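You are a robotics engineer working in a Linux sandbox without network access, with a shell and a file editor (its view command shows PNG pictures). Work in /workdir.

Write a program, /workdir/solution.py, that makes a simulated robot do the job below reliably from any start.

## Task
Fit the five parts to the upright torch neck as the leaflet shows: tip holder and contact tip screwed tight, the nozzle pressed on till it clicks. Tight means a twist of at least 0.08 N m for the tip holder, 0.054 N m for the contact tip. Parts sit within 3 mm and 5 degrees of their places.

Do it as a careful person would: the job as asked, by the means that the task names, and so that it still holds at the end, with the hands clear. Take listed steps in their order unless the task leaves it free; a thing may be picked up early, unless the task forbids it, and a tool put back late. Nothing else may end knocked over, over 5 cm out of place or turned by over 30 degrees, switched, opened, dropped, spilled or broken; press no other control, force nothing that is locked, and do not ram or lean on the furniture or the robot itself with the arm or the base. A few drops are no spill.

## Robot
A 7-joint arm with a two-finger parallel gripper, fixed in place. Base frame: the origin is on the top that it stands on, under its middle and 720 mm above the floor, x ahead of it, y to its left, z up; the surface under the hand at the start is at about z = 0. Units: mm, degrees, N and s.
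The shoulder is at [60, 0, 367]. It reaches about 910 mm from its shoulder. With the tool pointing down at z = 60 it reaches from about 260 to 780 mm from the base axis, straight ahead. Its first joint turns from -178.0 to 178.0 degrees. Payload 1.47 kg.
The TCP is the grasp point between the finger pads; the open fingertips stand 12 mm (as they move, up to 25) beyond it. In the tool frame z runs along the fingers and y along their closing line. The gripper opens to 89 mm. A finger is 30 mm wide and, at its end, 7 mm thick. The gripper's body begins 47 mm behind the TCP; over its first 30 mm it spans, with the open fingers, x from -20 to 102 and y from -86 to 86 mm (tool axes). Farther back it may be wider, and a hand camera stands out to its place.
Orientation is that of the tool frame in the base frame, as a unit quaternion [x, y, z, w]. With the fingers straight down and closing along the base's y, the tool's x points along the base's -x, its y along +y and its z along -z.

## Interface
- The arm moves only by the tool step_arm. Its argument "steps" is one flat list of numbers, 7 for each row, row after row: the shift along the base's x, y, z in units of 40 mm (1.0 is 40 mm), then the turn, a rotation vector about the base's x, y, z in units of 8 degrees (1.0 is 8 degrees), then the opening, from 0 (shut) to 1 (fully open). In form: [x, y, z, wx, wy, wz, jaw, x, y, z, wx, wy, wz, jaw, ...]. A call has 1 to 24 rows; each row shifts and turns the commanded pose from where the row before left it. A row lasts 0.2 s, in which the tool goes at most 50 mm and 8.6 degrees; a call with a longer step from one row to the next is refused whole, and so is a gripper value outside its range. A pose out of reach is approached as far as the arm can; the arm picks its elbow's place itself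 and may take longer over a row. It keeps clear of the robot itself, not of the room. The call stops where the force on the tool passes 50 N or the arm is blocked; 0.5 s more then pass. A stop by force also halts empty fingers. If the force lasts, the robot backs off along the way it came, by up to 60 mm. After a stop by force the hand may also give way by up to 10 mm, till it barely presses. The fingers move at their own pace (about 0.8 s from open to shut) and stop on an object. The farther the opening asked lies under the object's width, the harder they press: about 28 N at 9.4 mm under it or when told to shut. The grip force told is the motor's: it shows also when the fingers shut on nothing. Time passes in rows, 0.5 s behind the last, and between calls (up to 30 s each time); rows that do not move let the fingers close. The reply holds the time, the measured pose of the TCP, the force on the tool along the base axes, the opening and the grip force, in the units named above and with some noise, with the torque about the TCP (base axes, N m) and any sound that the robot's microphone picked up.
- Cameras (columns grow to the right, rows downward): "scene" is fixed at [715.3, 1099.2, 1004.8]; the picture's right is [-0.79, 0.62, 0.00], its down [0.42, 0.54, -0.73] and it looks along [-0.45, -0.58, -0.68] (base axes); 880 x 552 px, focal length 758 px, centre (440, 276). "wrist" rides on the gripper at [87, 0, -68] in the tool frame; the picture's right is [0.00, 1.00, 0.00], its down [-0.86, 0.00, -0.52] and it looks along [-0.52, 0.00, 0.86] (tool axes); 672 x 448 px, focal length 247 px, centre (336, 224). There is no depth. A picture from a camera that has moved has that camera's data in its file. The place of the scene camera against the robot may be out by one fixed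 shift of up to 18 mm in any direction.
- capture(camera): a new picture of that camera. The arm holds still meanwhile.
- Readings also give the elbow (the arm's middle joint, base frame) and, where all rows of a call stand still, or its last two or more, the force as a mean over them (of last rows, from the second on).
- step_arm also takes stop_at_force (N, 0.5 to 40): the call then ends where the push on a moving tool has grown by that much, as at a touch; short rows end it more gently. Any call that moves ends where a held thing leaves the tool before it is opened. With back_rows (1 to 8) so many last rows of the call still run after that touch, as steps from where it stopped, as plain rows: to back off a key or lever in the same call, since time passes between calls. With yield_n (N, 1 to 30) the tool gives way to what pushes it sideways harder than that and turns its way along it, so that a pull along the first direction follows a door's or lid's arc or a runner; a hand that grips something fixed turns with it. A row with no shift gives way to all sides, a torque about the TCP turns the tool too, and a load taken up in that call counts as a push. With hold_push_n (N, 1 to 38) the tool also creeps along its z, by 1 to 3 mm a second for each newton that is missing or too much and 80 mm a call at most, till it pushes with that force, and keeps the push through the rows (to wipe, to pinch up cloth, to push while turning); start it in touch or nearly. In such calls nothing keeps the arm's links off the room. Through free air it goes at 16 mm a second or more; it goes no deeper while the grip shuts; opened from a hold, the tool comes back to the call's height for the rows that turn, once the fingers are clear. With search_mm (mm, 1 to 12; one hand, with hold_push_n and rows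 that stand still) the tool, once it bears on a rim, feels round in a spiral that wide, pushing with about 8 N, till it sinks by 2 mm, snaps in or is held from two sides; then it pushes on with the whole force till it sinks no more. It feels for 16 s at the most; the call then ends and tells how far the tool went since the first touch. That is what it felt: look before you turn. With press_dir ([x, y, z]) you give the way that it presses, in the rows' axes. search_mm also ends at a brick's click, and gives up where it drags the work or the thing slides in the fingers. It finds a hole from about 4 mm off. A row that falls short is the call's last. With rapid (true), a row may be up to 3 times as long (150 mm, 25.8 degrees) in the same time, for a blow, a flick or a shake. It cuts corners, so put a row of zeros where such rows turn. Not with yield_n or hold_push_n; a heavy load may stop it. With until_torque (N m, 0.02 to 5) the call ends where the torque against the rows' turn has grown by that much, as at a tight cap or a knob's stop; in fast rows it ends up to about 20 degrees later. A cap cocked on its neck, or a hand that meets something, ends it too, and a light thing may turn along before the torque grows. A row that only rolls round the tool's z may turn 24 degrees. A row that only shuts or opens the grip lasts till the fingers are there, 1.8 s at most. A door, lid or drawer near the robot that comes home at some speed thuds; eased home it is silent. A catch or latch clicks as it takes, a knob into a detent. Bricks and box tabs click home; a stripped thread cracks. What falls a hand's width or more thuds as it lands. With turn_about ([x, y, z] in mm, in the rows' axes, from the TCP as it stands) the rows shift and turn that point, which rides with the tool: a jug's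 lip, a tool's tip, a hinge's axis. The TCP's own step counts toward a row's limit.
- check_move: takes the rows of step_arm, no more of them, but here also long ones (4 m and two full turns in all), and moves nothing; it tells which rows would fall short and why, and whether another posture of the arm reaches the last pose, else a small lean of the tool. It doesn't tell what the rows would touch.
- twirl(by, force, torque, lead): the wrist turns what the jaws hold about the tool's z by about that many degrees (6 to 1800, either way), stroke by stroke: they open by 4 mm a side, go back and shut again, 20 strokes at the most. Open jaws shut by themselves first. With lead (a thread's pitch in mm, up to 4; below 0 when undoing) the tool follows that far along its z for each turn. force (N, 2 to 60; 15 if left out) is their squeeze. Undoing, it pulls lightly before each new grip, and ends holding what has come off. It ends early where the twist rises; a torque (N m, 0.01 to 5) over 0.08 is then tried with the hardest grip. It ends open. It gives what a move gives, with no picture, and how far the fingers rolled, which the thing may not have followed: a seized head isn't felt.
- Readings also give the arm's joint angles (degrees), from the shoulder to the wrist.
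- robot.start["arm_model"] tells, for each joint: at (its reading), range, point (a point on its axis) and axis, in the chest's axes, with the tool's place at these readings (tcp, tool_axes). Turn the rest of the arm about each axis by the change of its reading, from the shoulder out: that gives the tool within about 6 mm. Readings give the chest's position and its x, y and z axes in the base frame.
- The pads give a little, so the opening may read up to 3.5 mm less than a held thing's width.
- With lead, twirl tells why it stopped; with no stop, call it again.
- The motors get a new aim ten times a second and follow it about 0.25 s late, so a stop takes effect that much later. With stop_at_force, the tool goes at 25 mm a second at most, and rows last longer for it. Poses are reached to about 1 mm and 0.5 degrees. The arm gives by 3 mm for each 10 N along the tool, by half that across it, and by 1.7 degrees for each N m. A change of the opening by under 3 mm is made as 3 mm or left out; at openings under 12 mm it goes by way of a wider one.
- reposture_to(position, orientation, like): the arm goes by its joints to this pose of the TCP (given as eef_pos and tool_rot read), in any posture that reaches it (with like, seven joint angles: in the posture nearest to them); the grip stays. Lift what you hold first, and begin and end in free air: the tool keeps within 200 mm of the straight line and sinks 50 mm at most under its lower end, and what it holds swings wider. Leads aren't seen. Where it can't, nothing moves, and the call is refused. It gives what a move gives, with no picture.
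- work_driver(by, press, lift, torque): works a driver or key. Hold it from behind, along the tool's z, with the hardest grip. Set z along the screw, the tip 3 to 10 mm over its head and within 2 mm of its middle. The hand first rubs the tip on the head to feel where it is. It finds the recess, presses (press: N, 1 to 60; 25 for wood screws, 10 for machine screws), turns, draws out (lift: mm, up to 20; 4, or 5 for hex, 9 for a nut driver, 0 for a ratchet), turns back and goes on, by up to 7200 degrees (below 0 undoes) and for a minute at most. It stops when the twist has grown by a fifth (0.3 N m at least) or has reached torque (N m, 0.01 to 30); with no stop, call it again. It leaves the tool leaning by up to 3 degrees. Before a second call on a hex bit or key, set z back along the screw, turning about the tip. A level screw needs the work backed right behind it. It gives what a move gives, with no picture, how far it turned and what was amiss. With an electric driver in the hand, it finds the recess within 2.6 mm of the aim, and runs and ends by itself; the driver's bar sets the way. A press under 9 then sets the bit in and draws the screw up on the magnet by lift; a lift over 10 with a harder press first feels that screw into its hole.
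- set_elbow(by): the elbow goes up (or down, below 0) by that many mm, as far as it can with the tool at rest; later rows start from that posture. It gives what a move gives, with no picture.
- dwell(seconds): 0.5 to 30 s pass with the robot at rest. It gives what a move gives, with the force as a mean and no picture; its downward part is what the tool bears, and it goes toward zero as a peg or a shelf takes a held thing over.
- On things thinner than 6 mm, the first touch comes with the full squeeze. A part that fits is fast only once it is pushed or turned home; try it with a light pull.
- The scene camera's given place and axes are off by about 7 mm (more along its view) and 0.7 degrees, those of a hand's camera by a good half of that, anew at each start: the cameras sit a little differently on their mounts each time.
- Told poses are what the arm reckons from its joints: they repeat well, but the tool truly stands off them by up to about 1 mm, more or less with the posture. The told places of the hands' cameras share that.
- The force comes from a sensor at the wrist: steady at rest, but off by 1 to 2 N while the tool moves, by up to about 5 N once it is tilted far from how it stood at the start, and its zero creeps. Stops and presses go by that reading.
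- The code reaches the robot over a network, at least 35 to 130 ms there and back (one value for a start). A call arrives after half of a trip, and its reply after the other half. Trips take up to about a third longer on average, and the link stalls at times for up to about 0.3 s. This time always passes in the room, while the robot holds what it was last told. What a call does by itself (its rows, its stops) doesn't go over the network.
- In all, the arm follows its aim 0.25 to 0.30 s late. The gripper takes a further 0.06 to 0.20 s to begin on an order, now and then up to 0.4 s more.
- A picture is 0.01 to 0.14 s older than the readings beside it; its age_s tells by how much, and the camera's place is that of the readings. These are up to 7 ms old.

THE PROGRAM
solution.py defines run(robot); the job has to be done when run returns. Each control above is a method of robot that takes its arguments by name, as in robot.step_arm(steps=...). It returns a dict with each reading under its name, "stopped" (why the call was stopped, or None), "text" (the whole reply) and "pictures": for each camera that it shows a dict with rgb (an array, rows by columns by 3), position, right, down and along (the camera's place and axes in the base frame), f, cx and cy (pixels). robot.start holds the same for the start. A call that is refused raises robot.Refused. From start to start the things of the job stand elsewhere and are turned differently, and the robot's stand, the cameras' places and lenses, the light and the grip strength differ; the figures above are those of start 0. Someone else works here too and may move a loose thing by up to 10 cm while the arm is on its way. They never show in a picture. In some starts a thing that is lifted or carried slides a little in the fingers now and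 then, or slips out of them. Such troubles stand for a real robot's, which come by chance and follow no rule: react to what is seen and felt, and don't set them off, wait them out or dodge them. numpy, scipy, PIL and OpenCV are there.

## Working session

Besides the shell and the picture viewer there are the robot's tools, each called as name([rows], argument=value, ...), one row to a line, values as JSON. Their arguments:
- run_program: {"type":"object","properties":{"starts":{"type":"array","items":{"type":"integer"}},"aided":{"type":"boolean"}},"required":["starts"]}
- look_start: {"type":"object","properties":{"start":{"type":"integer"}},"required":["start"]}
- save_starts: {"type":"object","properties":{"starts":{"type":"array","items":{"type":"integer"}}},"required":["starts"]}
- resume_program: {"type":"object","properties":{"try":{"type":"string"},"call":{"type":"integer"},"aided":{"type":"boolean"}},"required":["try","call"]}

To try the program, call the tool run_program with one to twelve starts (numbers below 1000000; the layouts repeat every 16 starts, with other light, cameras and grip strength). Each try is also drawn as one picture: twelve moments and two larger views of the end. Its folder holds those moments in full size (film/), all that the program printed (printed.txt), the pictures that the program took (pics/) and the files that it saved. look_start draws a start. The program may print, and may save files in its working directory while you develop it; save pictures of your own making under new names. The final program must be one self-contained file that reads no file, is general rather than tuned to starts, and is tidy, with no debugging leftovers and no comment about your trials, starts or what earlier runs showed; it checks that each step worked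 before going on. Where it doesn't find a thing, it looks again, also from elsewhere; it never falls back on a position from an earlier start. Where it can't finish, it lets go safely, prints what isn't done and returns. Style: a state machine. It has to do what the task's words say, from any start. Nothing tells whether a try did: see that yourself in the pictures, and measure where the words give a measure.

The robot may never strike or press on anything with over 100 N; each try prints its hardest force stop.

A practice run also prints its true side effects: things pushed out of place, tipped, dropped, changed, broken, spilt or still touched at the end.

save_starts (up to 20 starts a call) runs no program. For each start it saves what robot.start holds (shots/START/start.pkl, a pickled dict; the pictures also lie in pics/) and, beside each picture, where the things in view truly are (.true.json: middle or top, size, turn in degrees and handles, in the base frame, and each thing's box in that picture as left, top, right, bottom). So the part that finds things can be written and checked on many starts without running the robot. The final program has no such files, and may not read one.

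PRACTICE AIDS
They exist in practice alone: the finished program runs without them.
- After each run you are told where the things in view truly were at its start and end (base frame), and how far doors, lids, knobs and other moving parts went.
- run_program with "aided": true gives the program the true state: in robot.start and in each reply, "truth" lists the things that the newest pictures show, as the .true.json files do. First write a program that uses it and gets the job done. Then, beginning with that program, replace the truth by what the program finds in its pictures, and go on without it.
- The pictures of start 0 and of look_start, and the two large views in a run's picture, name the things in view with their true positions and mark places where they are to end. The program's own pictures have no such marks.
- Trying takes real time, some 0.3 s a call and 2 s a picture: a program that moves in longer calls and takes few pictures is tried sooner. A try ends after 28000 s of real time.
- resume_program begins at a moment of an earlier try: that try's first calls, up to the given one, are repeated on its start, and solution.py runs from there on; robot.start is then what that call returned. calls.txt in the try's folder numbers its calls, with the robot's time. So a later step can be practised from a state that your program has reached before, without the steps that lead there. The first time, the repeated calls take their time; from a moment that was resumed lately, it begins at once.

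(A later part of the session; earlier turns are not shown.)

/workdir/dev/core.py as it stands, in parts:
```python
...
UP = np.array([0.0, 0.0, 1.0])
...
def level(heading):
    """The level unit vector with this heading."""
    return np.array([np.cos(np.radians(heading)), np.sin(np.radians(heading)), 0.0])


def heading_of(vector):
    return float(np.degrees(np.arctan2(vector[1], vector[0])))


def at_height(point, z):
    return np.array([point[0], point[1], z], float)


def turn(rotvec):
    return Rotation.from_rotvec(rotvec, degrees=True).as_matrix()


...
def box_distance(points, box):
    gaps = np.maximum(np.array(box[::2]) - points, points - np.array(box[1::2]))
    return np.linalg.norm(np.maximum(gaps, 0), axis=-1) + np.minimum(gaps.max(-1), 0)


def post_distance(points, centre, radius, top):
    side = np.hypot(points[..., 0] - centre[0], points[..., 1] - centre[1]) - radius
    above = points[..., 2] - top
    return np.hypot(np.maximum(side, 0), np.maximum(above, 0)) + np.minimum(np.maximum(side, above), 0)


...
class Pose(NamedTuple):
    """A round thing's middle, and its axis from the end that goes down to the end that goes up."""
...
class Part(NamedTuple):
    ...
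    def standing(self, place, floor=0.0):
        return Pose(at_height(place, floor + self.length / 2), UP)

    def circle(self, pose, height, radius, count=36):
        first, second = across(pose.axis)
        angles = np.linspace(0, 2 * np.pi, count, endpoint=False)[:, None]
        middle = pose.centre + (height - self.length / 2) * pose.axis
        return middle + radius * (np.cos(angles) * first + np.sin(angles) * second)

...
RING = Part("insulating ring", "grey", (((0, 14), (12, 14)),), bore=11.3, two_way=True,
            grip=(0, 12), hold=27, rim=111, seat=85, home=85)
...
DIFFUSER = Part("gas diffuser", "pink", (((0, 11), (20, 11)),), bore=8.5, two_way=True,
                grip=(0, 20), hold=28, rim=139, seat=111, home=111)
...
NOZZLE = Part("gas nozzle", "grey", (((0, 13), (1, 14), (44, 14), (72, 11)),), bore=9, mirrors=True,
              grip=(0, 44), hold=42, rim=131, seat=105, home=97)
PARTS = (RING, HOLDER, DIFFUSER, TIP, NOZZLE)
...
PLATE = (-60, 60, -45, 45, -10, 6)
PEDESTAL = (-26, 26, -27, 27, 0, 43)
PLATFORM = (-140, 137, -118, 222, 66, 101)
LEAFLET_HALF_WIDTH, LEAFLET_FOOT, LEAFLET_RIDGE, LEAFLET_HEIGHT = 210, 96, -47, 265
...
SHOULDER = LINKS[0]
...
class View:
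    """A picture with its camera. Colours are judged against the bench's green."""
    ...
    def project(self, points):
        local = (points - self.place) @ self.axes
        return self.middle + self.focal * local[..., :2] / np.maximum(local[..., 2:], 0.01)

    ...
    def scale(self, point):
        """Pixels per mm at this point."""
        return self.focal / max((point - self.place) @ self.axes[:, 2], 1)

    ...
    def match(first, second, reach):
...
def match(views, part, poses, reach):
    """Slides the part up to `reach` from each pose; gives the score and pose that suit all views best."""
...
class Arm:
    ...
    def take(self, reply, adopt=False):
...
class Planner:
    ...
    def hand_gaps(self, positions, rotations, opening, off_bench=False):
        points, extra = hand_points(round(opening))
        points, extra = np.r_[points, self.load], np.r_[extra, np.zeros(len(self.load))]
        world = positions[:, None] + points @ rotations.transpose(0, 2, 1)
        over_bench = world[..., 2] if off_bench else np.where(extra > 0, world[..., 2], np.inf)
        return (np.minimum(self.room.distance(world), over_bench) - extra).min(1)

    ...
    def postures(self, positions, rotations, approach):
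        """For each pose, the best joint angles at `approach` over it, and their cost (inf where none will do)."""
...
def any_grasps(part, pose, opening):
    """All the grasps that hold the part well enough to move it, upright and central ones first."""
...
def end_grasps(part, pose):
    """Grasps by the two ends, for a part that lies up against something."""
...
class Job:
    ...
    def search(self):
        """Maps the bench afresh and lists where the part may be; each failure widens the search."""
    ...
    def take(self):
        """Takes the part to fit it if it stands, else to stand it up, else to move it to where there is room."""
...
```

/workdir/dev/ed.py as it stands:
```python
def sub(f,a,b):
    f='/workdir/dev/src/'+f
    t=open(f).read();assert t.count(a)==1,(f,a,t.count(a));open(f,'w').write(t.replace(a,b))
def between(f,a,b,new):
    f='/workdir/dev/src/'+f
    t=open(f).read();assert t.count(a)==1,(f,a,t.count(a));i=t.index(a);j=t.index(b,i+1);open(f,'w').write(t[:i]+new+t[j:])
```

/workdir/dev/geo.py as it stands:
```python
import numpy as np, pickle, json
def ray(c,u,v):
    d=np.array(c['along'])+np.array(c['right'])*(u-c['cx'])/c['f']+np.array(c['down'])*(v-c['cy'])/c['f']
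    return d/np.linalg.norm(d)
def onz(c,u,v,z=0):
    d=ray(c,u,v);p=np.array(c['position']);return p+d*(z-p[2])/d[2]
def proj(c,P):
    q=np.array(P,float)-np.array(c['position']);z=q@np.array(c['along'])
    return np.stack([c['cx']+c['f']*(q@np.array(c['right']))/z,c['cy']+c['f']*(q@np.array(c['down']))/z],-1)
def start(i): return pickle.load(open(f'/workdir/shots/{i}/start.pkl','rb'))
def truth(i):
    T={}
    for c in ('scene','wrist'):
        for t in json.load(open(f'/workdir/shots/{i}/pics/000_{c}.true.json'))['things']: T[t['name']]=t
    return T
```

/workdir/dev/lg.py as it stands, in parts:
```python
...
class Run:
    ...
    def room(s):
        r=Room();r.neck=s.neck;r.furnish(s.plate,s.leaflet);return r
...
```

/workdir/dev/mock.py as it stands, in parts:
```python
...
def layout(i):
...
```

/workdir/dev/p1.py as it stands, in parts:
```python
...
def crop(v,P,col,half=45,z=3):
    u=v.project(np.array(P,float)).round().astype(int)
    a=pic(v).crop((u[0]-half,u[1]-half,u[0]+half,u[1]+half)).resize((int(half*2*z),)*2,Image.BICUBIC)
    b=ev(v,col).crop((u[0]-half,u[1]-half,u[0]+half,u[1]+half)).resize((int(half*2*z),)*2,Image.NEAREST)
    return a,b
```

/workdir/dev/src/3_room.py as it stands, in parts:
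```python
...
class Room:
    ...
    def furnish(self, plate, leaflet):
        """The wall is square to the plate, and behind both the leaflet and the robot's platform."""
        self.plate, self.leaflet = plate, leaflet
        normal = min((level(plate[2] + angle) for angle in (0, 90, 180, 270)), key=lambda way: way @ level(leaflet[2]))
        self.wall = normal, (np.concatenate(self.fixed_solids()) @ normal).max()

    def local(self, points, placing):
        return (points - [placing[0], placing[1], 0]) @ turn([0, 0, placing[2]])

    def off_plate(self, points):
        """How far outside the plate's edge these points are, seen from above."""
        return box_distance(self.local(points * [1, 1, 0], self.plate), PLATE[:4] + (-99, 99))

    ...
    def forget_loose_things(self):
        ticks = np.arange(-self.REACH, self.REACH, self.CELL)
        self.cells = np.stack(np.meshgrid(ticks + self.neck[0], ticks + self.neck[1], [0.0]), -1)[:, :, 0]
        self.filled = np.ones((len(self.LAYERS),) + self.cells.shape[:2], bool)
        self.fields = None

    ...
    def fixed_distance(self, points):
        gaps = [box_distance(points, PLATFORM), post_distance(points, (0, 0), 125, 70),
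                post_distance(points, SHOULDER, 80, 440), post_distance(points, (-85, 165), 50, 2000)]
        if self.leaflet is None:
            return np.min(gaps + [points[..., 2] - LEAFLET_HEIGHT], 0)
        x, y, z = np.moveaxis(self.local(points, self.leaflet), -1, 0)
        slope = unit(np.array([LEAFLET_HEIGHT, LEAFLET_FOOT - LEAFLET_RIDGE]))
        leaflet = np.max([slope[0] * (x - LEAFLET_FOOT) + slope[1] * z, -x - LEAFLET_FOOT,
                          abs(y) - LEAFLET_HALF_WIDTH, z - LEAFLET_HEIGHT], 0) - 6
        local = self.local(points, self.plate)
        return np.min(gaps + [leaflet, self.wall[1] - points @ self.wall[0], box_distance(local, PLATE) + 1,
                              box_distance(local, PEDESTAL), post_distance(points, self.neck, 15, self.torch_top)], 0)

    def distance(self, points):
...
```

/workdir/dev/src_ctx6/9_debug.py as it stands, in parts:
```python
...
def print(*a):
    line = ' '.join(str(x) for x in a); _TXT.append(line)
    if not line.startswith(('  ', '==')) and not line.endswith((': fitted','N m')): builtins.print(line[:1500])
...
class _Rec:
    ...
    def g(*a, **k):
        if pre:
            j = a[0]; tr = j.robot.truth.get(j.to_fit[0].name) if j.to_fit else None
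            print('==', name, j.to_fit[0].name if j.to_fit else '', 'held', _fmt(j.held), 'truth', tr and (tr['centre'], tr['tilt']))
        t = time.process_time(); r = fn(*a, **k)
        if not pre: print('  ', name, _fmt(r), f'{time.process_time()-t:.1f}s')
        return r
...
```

View /tmp/a.png

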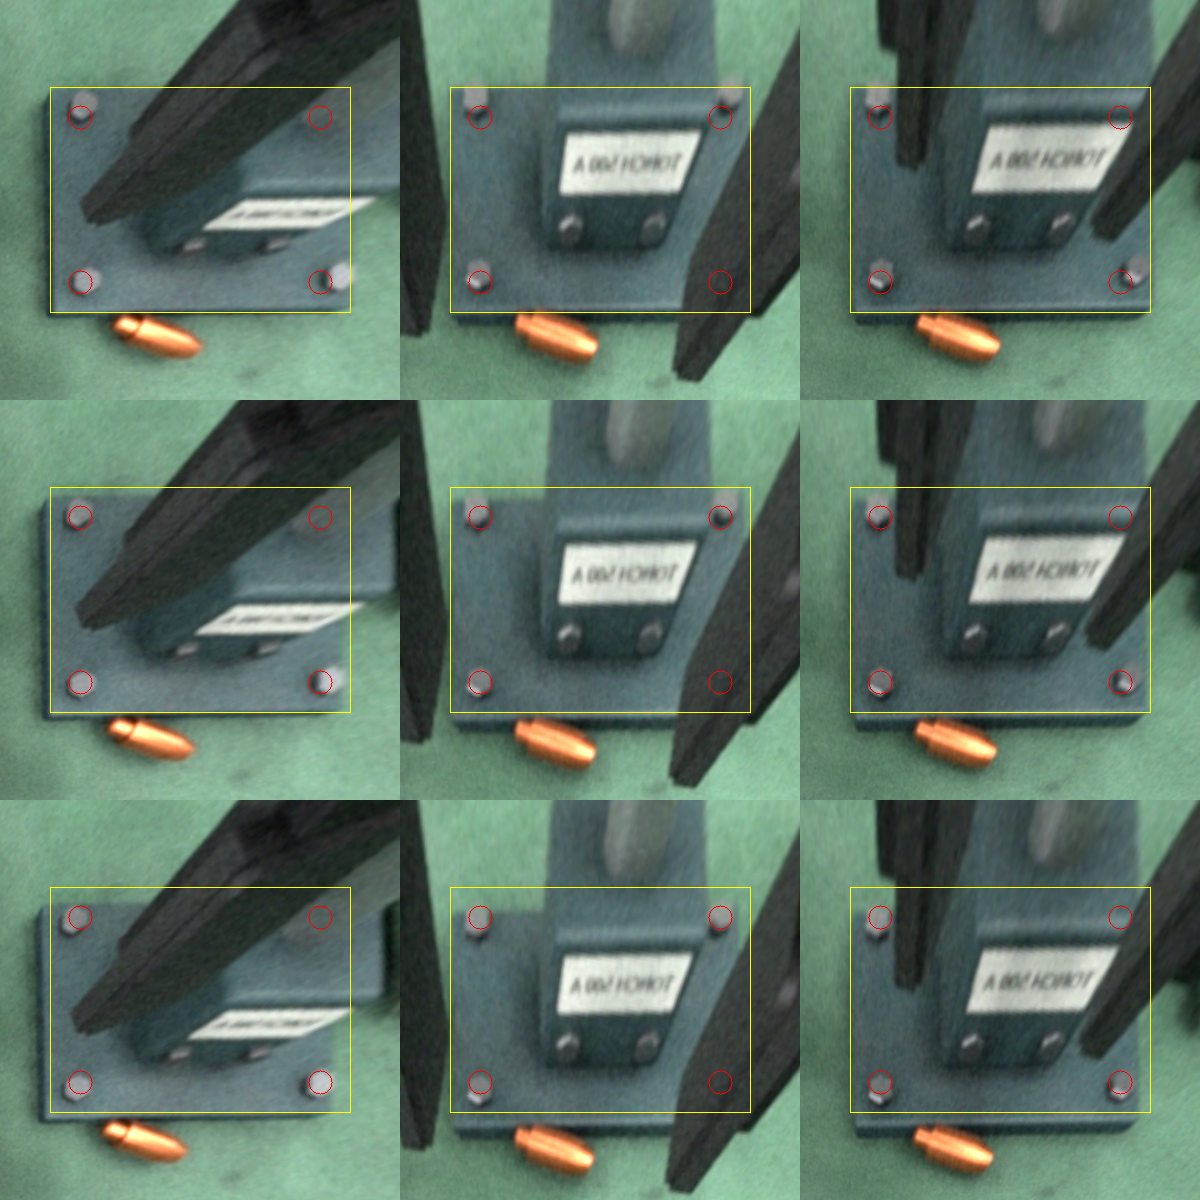

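```bash
cd /workdir/dev; python - <<'EOF'
from ed import *
sub('1_base.py','''PEDESTAL = (-26, 26, -27, 27, 0, 43)
''','''BOLT_PLACE, BOLT_RADIUS, BOLT_TOP = (48, 33), 5.5, 12      # one in each corner of the plate
PEDESTAL = (-26, 26, -27, 27, 0, 43)
PEDESTAL_SCREWS = (-19, 19, -31, 31, 0, 21)
''')
sub('3_room.py','''        return np.min(gaps + [leaflet, self.wall[1] - points @ self.wall[0], box_distance(local, PLATE) + 1,
                              box_distance(local, PEDESTAL), post_distance(points, self.neck, 15, self.torch_top)], 0)
''','''        bolts = post_distance(np.where([True, True, False], abs(local), local), BOLT_PLACE, BOLT_RADIUS, BOLT_TOP)
        stand = [box_distance(local, PLATE) + 1, bolts, box_distance(local, PEDESTAL),
                 box_distance(local, PEDESTAL_SCREWS), post_distance(points, self.neck, 15, self.torch_top)]
        return np.min(gaps + stand + [leaflet, self.wall[1] - points @ self.wall[0]], 0)
''')
EOF
sh build.sh; nproc; cat > mc.py <<'EOF'
"""How often has a part near the stand no grasp?"""
import sys,time,pickle
from core import *
import core
from mock import layout
from multiprocessing import Pool
np.set_printoptions(precision=1,suppress=True,linewidth=200)
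class Bot:
    class Refused(Exception):pass
    def __init__(s,st): s.start=dict(st,stopped=None)
class Got(Exception):pass
class M(Job):
    def grasp(s,reach,span): s.got=(reach,span)
def setup(i,k):
    neck,plate,L,T,st=layout(i)
    j=M(Bot(st));r=j.room;r.neck=neck;r.furnish(plate,L);j.calibrated=True
    j.to_fit=list(PARTS[k:]);r.torch_top=max([120]+[p.home+p.length for p in PARTS[:k]])
    r.forget_loose_things();r.filled[:]=False;r.filled[:,:4,:4]=True
    return j
def clear(j,pose):
    pts=np.concatenate([j.part.circle(pose,h,np.interp(h,*np.array(sum(j.part.pieces,())).T if len(j.part.pieces)==1 else ([0,6.2,6.3,24.5,33],[3.6,3.6,5.9,5.9,3.8])),12) for h in np.linspace(0,j.part.length,9)])
    return j.room.fixed_distance(pts).min()
def sample_pose(j,rng):
    part,r=j.part,j.room
    while True:
        c=r.neck+np.r_[rng.uniform(-110,110,2),0]
        floor=6 if r.off_plate(c)<0 else 0
        stand=part is not NOZZLE and rng.random()<(0.6 if part is RING else 0.2 if part is DIFFUSER else 0.0)
        pose=part.standing(c,floor) if stand else Pose(at_height(c,floor+part.radius),level(rng.uniform(0,360)))
        if clear(j,pose)<0.2: continue
        if rng.random()<0.5 and pose.lying:   # roll till it meets something
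            d=np.cross(UP,pose.axis);d*=np.sign(d@(r.neck-c))
            for _ in range(120):
                n=Pose(pose.centre+d,pose.axis)
                if clear(j,n)<0.2 or (floor and r.off_plate(n.centre)>0): break
                pose=n
            else: continue
            if floor and r.off_plate(n.centre)>0: continue
        return pose
def one(seed):
    rng=np.random.default_rng(seed);i=int(rng.integers(16));k=seed%5
    j=setup(i,k);j.pose=sample_pose(j,rng);t=time.process_time()
    loc=j.room.local(j.pose.centre,j.room.plate);h=(heading_of(j.pose.axis)-j.room.plate[2])%180 if j.pose.lying else -1
    try: nxt=j.take().__name__;reach,span=j.got;play=reach.opening-span if hasattr(reach,'opening') else 0;kind='end' if span!=2*j.part.radius else 'side'
    except Setback as e: nxt,play,kind='NONE',0,''
    return seed,i,k,loc,h,nxt,kind,round(play),time.process_time()-t
if __name__=='__main__':
    with Pool(8) as p: R=p.map(one,range(int(sys.argv[1])))
    pickle.dump(R,open('/tmp/mc.pkl','wb'))
    from collections import Counter
    for k in range(5): print(PARTS[k].name,dict(Counter((r[5][:5],r[6],r[7]) for r in R if r[2]==k)))
    print('time',np.mean([r[8] for r in R]),max(r[8] for r in R))
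    for r in R:
        if r[5]=='NONE': print(r[0],r[1],PARTS[r[2]].name,r[3],round(r[4]))
EOF
OMP_NUM_THREADS=1 OPENBLAS_NUM_THREADS=1 timeout 560 python mc.py 300
```

```text
1776 solution.py
2
insulating ring {('carry', 'side', 18): 35, ('move_', 'end', 16): 2, ('roll_', 'side', 18): 13, ('move_', 'side', 16): 6, ('NONE', '', 0): 3, ('move_', 'end', 12): 1}
tip holder {('roll_', 'side', 18): 23, ('move_', 'side', 7): 12, ('move_', 'side', 16): 16, ('move_', 'end', 16): 3, ('NONE', '', 0): 2, ('move_', 'end', 12): 2, ('move_', 'side', 12): 2}
gas diffuser {('carry', 'side', 18): 12, ('roll_', 'side', 18): 22, ('move_', 'end', 12): 5, ('roll_', 'side', 12): 1, ('move_', 'end', 16): 7, ('move_', 'side', 16): 7, ('move_', 'side', 7): 5, ('move_', 'end', 7): 1}
contact tip {('NONE', '', 0): 7, ('move_', 'side', 12): 2, ('roll_', 'side', 18): 19, ('move_', 'side', 16): 18, ('move_', 'end', 16): 9, ('move_', 'end', 7): 5}
gas nozzle {('roll_', 'side', 18): 27, ('move_', 'side', 16): 23, ('move_', 'end', 16): 10}
time 0.18992567764666665 3.4062521320000005
3 12 contact tip [66.2 -0.2  5.9] 80
98 5 contact tip [-66.8  -2.9   5.9] 77
110 9 insulating ring [46.5 -5.2 12. ] -1
111 7 tip holder [ 3.7 52.9  7.9] 6
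125 7 insulating ring [24.7 83.7 14. ] 169
138 10 contact tip [ 31.2 -29.   11.9] 73
165 9 insulating ring [39.8  5.7 20. ] 36
218 9 contact tip [-62.2  51.2   5.9] 169
243 14 contact tip [70.5 15.9  5.9] 60
248 8 contact tip [  0.4 -56.8   5.9] 36
291 0 tip holder [38.4 -0.9 13.9] 107
298 7 contact tip [-73.4   0.4   5.9] 135
```

```bash
cd /workdir/dev; cat > mc2.py <<'EOF'
from mc import *
for seed in map(int,sys.argv[1:]):
    rng=np.random.default_rng(seed);i=int(rng.integers(16));k=seed%5
    j=setup(i,k);pose=sample_pose(j,rng);part=j.part
    print(seed,part.name,j.room.local(pose.centre,j.room.plate),'room',pose.centre,'reach',np.linalg.norm((pose.centre-SHOULDER)[:2]).round(), 'leaflet', j.room.local(pose.centre,j.room.leaflet))
    for nm,gr,span in (('any',any_grasps(part,pose,2*part.radius+7),2*part.radius),('end',end_grasps(part,pose) if pose.lying else [],part.length)):
        if not gr: continue
        c,P,R=map(np.array,zip(*gr))
        g0=j.planner.hand_gaps(P,R,span+7);g1=j.planner.hand_gaps(P+50*UP,R,span+7);g=np.minimum(g0,g1)
        ok=g>=0
        print('  ',nm,len(c),'best gap low',g0.max().round(1),'both',g.max().round(1),'free',ok.sum(),'ik',np.isfinite(j.planner.postures(P[ok],R[ok],50)[1]).sum() if ok.any() else 0)
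EOF
python mc2.py 3 98 110 111 125 138 165 218 243 248 291 298
```

```text
3 contact tip [66.2 -0.2  5.9] room [ 449.8 -154.2    5.9] reach 419.0 leaflet [329.   33.    5.9]
   any 24 best gap low -5.9 both -5.9 free 0 ik 0
   end 30 best gap low -0.4 both -0.4 free 0 ik 0
98 contact tip [-66.8  -2.9   5.9] room [ 464.7 -309.6    5.9] reach 509.0 leaflet [312.9 -79.1   5.9]
   any 24 best gap low -5.2 both -5.2 free 0 ik 0
   end 30 best gap low -0.9 both -0.9 free 0 ik 0
110 insulating ring [46.5 -5.2 12. ] room [274.5 455.1  12. ] reach 503.0 leaflet [220.5 -11.5  12. ]
   any 912 best gap low -0.3 both -0.3 free 0 ik 0
111 tip holder [ 3.7 52.9  7.9] room [162.3 424.6   7.9] reach 437.0 leaflet [ 136.7 -136.2    7.9]
   any 120 best gap low -1.7 both -1.7 free 0 ik 0
   end 68 best gap low -4.5 both -4.5 free 0 ik 0
125 insulating ring [24.7 83.7 14. ] room [131.3 445.4  14. ] reach 451.0 leaflet [ 113.  -107.4   14. ]
   any 288 best gap low -3.6 both -3.6 free 0 ik 0
   end 146 best gap low -9.0 both -9.0 free 0 ik 0
138 contact tip [ 31.2 -29.   11.9] room [508.9 178.   11.9] reach 483.0 leaflet [266.  -47.1  11.9]
   any 306 best gap low -4.7 both -4.7 free 0 ik 0
   end 126 best gap low -2.3 both -2.3 free 0 ik 0
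165 insulating ring [39.8  5.7 20. ] room [263.9 447.8  20. ] reach 492.0 leaflet [207.8 -13.5  20. ]
   any 628 best gap low -2.2 both -2.2 free 0 ik 0
   end 186 best gap low -8.1 both -8.1 free 0 ik 0
218 contact tip [-62.2  51.2   5.9] room [223.8 343.5   5.9] reach 381.0 leaflet [126.1 -89.6   5.9]
   any 24 best gap low -1.0 both -1.0 free 0 ik 0
   end 30 best gap low -1.5 both -1.5 free 0 ik 0
243 contact tip [70.5 15.9  5.9] room [486.  257.3   5.9] reach 498.0 leaflet [339.2   3.1   5.9]
   any 24 best gap low -2.1 both -2.1 free 0 ik 0
   end 30 best gap low -1.3 both -1.3 free 0 ik 0
248 contact tip [  0.4 -56.8   5.9] room [324.5 448.1   5.9] reach 520.0 leaflet [ 363.3 -180.2    5.9]
   any 24 best gap low -0.1 both -0.1 free 0 ik 0
   end 30 best gap low -3.4 both -3.4 free 0 ik 0
291 tip holder [38.4 -0.9 13.9] room [146.4 460.   13.9] reach 468.0 leaflet [352.8 125.4  13.9]
   any 626 best gap low -3.8 both -3.8 free 0 ik 0
   end 146 best gap low -2.6 both -2.6 free 0 ik 0
298 contact tip [-73.4   0.4   5.9] room [215.2 347.7   5.9] reach 381.0 leaflet [ 165.1 -225.1    5.9]
   any 24 best gap low -0.1 both -0.1 free 0 ik 0
   end 30 best gap low -1.5 both -1.5 free 0 ik 0
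```

```bash
cd /workdir/dev; python - <<'EOF'
from core import *
from geo import start
from mock import layout
from PIL import Image
tiles=[]
for i in range(16):
    s=start(i);v=View(s['pictures']['scene']);neck=layout(i)[0]
    c=v.project(neck+10*UP); sc=v.scale(neck); h=260*sc
    im=Image.fromarray(s['pictures']['scene']['rgb']).crop((int(c[0]-h*1.2),int(c[1]-h*.8),int(c[0]+h*1.2),int(c[1]+h*.8))).resize((390,260),Image.LANCZOS)
    tiles.append(np.clip(np.array(im)*1.4,0,255).astype(np.uint8))
Image.fromarray(np.vstack([np.hstack(tiles[r*4:r*4+4]) for r in range(4)])).save('/tmp/a.png')
EOF
```

```text
(no output)
```

View /tmp/a.png

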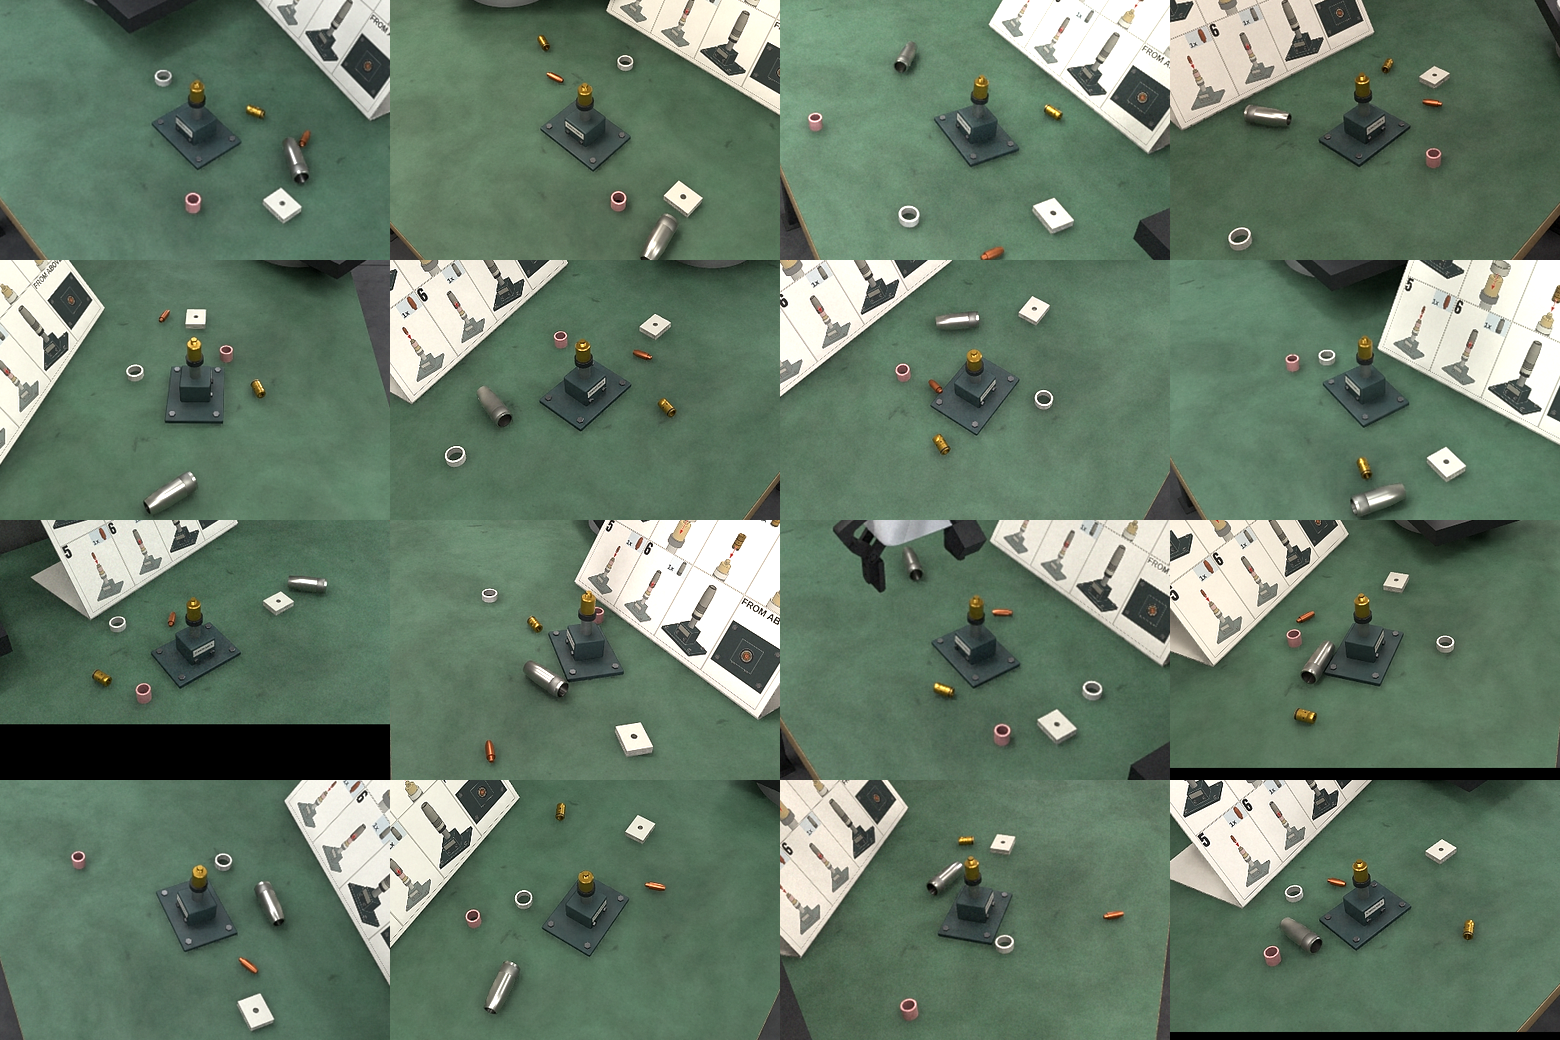

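```bash
cd /workdir/dev; cat > drops.py <<'EOF'
import glob,re,sys,numpy as np
from core import *
rows=[]
for f in sorted(glob.glob(f'../runs/{sys.argv[1]}/debug.txt')):
    L=open(f).read().split('\n')
    pl=[l for l in L if l.startswith('   fit_plate')]
    if not pl: continue
    plate=np.array(pl[-1].split('[')[1].split(']')[0].split(),float)
    state=None
    for i,l in enumerate(L):
        if l.startswith('== ') : 
            if l.split()[1] not in('recover',): state=l.split()[1]
        if re.match(r'^[a-z ]+: it slipped',l):
            pos=[x for x in L[:i] if re.match(r'   \[\d+\] (step|repo|twir)',x)][-1]
            p=np.array(re.search(r' \[([-\d.,]+)\]',pos[8:]).group(1).split(','),float)
            nxt=None
            for j in range(i,len(L)):
                if L[j].startswith('   identify'): nxt=L[j]
                if L[j].startswith(('== take','== next_part','== give_up')): break
            if L[j].startswith('== take') and nxt:
                c=np.array(nxt.split('P([')[1].split(']')[0].split(),float);el=float(re.search(r'el([-\d.]+)',nxt).group(1))
                loc=(c-[plate[0],plate[1],0])@turn([0,0,plate[2]])
                print(f.split('/')[2],l.split(':')[0][:12].ljust(12),state[:8].ljust(8),'z',int(p[2]),'from torch',int(np.linalg.norm(p[:2]-plate[:2])),'went',int(np.linalg.norm(p[:2]-c[:2])),'loc',loc.round().astype(int),'el',int(el))
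            else: print(f.split('/')[2],l.split(':')[0],state,'z',int(p[2]),L[j][:14])
EOF
python drops.py '0[34]*'
```

```text
031_start2 tip holder   roll_ove z 96 from torch 156 went 12 loc [  -4 -154    8] el 0
031_start2 contact tip  roll_ove z 116 from torch 206 went 28 loc [-117  188    6] el 0
031_start2 gas nozzle   move_asi z 93 from torch 129 went 66 loc [ -41 -168   14] el 0
031_start3 tip holder   roll_ove z 127 from torch 98 went 45 loc [-128  -33    8] el 0
031_start3 tip holder   roll_ove z 76 from torch 140 went 15 loc [-149  -22   14] el 90
031_start3 tip holder   roll_ove z 107 from torch 194 went 8 loc [200 -37   8] el 0
031_start3 gas nozzle   take     z 71 from torch 165 went 12 loc [  81 -156   14] el 0
031_start3 gas nozzle   roll_ove z 248 from torch 167 went 107 loc [118 -10  14] el 0
031_start4 tip holder   carry_to z 180 from torch 75 went 33 loc [80 -9  8] el 0
031_start4 tip holder   take     z 73 from torch 88 went 9 loc [79 -8  8] el 0
031_start4 tip holder   move_asi z 242 from torch 110 went 68 loc [  48 -110   14] el 90
031_start4 tip holder   roll_ove z 74 from torch 154 went 21 loc [ 73 155   8] el 0
031_start5 gas nozzle   carry_to z 222 from torch 105 went 58 loc [-131   12   14] el 0
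031_start8 contact tip  roll_ove z 197 from torch 147 went 151 loc [245 -12   6] el 0
031_start8 contact tip  take     z 68 from torch 163 went 5 loc [ 97 128   6] el 0
031_start8 gas nozzle   move_asi z 74 from torch 169 went 19 loc [ 93 118  14] el 0
035_start2 contact tip  take     z 74 from torch 230 went 8 loc [-215   99    6] el 0
035_start2 contact tip  roll_ove z 212 from torch 163 went 150 loc [123 262   6] el 0
035_start2 contact tip  roll_ove z 89 from torch 253 went 12 loc [126 229   6] el 0
035_start3 gas nozzle   carry_to z 166 from torch 146 went 60 loc [ 159 -133   14] el 0
035_start4 tip holder   roll_ove z 69 from torch 126 went 51 loc [48 66  8] el 0
035_start4 tip holder   move_asi z 73 from torch 101 went 10 loc [68 66  8] el 0
035_start4 tip holder   take     z 74 from torch 94 went 26 loc [35 79  8] el 0
035_start4 tip holder   roll_ove z 70 from torch 143 went 20 loc [138  35   8] el 0
035_start4 contact tip  roll_ove z 70 from torch 81 went 82 loc [ 90 -51   6] el 0
035_start4 contact tip  take     z 68 from torch 109 went 2 loc [ 94 -60   6] el 0
037_start18 tip holder   roll_ove z 153 from torch 100 went 47 loc [  51 -109    8] el 0
037_start18 tip holder   carry_to z 80 from torch 155 went 23 loc [126 119   8] el 0
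037_start18 tip holder   roll_ove z 70 from torch 151 went 52 loc [100  54   8] el 0
037_start18 contact tip  carry_to z 108 from torch 142 went 10 loc [120  95  16] el 90
037_start19 insulating r carry_to z 183 from torch 25 went 54 loc [77 15 14] el 0
037_start19 contact tip  roll_ove z 217 from torch 121 went 141 loc [ -65 -124    6] el 0
037_start20 contact tip  roll_ove z 72 from torch 118 went 76 loc [-20 -90   6] el 0
037_start20 contact tip  take     z 69 from torch 98 went 7 loc [-20 -89   6] el 0
037_start20 contact tip  roll_ove z 115 from torch 107 went 77 loc [120 -55   6] el 0
037_start20 gas nozzle   take     z 68 from torch 189 went 8 loc [185 -32  14] el 0
037_start20 gas nozzle   roll_ove z 104 from torch 181 went 39 loc [143 -11  14] el 0
037_start22 tip holder   roll_ove z 71 from torch 130 went 102 loc [-155 -123    8] el 0
037_start22 tip holder   carry_to z 148 from torch 98 went 4 loc [-86 -40   8] el 0
037_start22 tip holder   take     z 69 from torch 160 went 0 loc [-159  -18   14] el 90
040_start24 tip holder   take     z 76 from torch 124 went 1 loc [ -17 -125   14] el 90
040_start24 tip holder   take     z 77 from torch 125 went 21 loc [ -32 -140    8] el 0
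040_start24 tip holder   take     z 72 from torch 150 went 67 loc [  13 -189    8] el 0
040_start24 contact tip roll_over z 78 == give_up con
040_start25 insulating r carry_to z 126 from torch 180 went 75 loc [-109 -164    6] el 90
040_start25 tip holder   move_asi z 70 from torch 159 went 15 loc [-114  -88    8] el 0
040_start25 tip holder   roll_ove z 70 from torch 143 went 67 loc [-102  -76    8] el 0
040_start25 tip holder   roll_ove z 115 from torch 121 went 26 loc [ -94 -114    8] el 0
040_start25 gas nozzle   roll_ove z 76 from torch 127 went 89 loc [119  -6  14] el 0
040_start28 tip holder   take     z 77 from torch 167 went 23 loc [-142  -82    8] el 0
040_start28 tip holder   roll_ove z 68 from torch 183 went 44 loc [-184   46    8] el 0
040_start28 tip holder   roll_ove z 70 from torch 170 went 146 loc [-163 -133    8] el 0
040_start28 contact tip  take     z 74 from torch 128 went 6 loc [117  38   6] el 0
040_start28 contact tip  take     z 73 from torch 128 went 8 loc [115  36   6] el 0
040_start28 contact tip  roll_ove z 164 from torch 89 went 78 loc [151  34   6] el 0
040_start31 tip holder   roll_ove z 69 from torch 124 went 15 loc [71 89  8] el 0
040_start31 tip holder   take     z 71 from torch 113 went 33 loc [51 62  8] el 0
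040_start31 contact tip  roll_ove z 70 from torch 90 went 40 loc [41 63  7] el -2
040_start31 contact tip  take     z 74 from torch 158 went 9 loc [-131  101    6] el 0
040_start31 contact tip  roll_ove z 72 from torch 97 went 41 loc [-18  54   6] el 0
```

```bash
cd /workdir/dev; grep -l replay *.py; cat lr.py | head -60; cat seenchk.py | head -50
```

```text
from lg import *
import re,time
from mock import Bot
P={p.name:p for p in PARTS};out={}
for d in sorted(glob.glob('/workdir/runs/'+sys.argv[1])):
    try:r=Run(os.path.basename(d))
    except Exception as e: continue
    lines=open(d+'/debug.txt').read().split('\n');k=0;room=r.room()
    for i,line in enumerate(lines):
        m=re.match(r'   \[(\d+)\]',line)
        if m:k=int(m.group(1))
        m=re.match(r'== (roll_over|move_aside|carry_to_torch) (.*?) held P\(\[(.*?)\] az(.*?) el(.*?)\)',line)
        if not m:continue
        g=re.search(r'Reach\(.* q\[(.*?)\]',lines[i+1])
        if not g:continue
        goal=np.array(g.group(1).split(),float);part=P[m.group(2)];az,el=float(m.group(4)),float(m.group(5))
        held=Pose(np.array(m.group(3).split(),float),level(az)*np.cos(np.radians(el))+UP*np.sin(np.radians(el)))
        room.torch_top=max([120]+[p.home+p.length for p in PARTS[:PARTS.index(part)]])
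        class B: start=r.state(k)[2]
        arm=Arm(B);pl=Planner(arm,room);pl.load=np.concatenate(part.solids(held,8));t=time.time()
        res=[]
        for routes in (pl.routes(goal),pl.low_routes(goal)):
            sc=[(c+pl.tightness(w),c,w) for c,w in routes];tot,c,w=min(sc,key=lambda x:x[0])
            way=in_between([arm.joints,*w],1);pp,ff=forward(way);z=(pp[:,7]+ff[:,7]@held.centre)[:,2]
            L=np.linalg.norm(np.diff(pp[:,7],axis=0),axis=1)
            res+=[z.max(),L.sum(),min(tot-c,99),len(w)>5]
        out.setdefault(m.group(1),[]).append(res)
for k,v in out.items():
    v=np.array(v,float);print(k,len(v),'low share',v[:,7].mean())
    for j,n in enumerate(('zmax','len','lack')):print('  ',n,np.percentile(v[:,j],[10,50,75,90,100]),'->',np.percentile(v[:,4+j],[10,50,75,90,100]))
from lg import *
P={p.name:p for p in PARTS}
for d in sorted(sum((glob.glob('/workdir/runs/'+g) for g in sys.argv[1:]),[])):
    try:r=Run(os.path.basename(d))
    except Exception as e: continue
    out=[]
    for st,part,caps in r.states():
        if st in('release',) or st=='slip_on' and part in('insulating ring','gas diffuser'):
            for k in caps[:1]:
                p=P[part];view=r.view(k);pose=p.standing(r.neck,p.home)
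                side=np.concatenate([p.circle(pose,h,p.radius) for h in np.linspace(*p.grip,7)[1:-1]])
                facing=unit((side-pose.centre)*[1,1,0])@unit((view.place-pose.centre)*[1,1,0])>0.6
                out.append(f"{part.split()[1][:4]}{'+' if st=='release' else '-'}{view.share(p.colour,side[facing]):.2f}")
    print(os.path.basename(d),*out)
```

```bash
cd /workdir/dev; cat lg.py
```

```text
import sys,pickle,glob,os;sys.path.insert(0,'/workdir/dev')
from core import *
np.set_printoptions(precision=1,suppress=True,linewidth=200)
class Run:
    def __init__(s,name):
        s.dir=glob.glob(f'/workdir/runs/{name}')[0];s.log=pickle.load(open(s.dir+'/log.pkl','rb'))
        files=[f for f in sorted(glob.glob(s.dir+'/pics/*.png'),key=lambda f:int(os.path.basename(f).split('_')[0])) if not os.path.basename(f).startswith('000')]
        caps=[k for k,e in enumerate(s.log) if e[0]=='capture'];s.files=dict(zip(caps,files));s.caps=caps
        import re
        t=open(s.dir+'/debug.txt').read();m=re.search(r'END \[(.*?)\] \[(.*?)\] \[(.*?)\]',t)
        s.neck,s.mount,s.offset=(np.array(x.split(),float) for x in m.groups())
        g=lambda n:(lambda m:np.array(m[-1].split(),float) if m else None)(re.findall(n+r' \[(.*?)\]',t))
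        s.plate,s.leaflet=g('fit_plate'),g('fit_leaflet')
    def state(s,k):
        while not isinstance(s.log[k][2],dict) or 'eef_pos' not in s.log[k][2]:k-=1
        r=s.log[k][2];return np.array(r['eef_pos']),Rotation.from_quat(r['tool_rot']).as_matrix(),r
    def truth(s,k,name):
        while k>=0:
            r=s.log[k][2]
            if isinstance(r,dict):
                t=r.get('truth') or [];t=t.get('things',[]) if isinstance(t,dict) else t
                for x in t:
                    if name in x['name']:return x
            k-=1
    def picture(s,k):
        (c,p),=s.log[k][2]['pictures'].items();return dict(p,rgb=cv2.imread(s.files[k])[...,::-1].copy())
    def view(s,k,hide=True):
        v=View(s.picture(k));v.correct(s.mount,s.offset);p,R,r=s.state(k)
        if hide:v.hide([p+box_points(b,100)@R.T for b in finger_boxes(r['grip_width'])+[PALM]])
        return v
    def states(s):
        import re
        out=[]
        for line in open(s.dir+'/debug.txt'):
            m=re.match(r'== (\w+) (.*?) held',line)
            if m: out.append([m.group(1),m.group(2),[]])
            m=re.match(r'   \[(\d+)\] picture',line)
            if m: out[-1][2].append(int(m.group(1)))
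        return out
    def room(s):
        r=Room();r.neck=s.neck;r.furnish(s.plate,s.leaflet);return r
    def show(s,name,a,b):
        for k in range(a,b+1):
            n,args,r=s.log[k]
            if n=='capture':print(k,'pic');continue
            if not isinstance(r,dict):continue
            p,R,_=s.state(k);t=s.truth(k,name)
            print(k,n[:4],p,'z',R[:,2].round(2).tolist(),'w',r['grip_width'],r['grip_force'],'| T',t['centre'],t['yaw'],t['tilt'],'inhand',(np.array(t['centre'])-p)@R,(r['stopped'] or '')[:40])
if __name__=='__main__': Run(sys.argv[1]).show(sys.argv[2],int(sys.argv[3]),int(sys.argv[4]))
```

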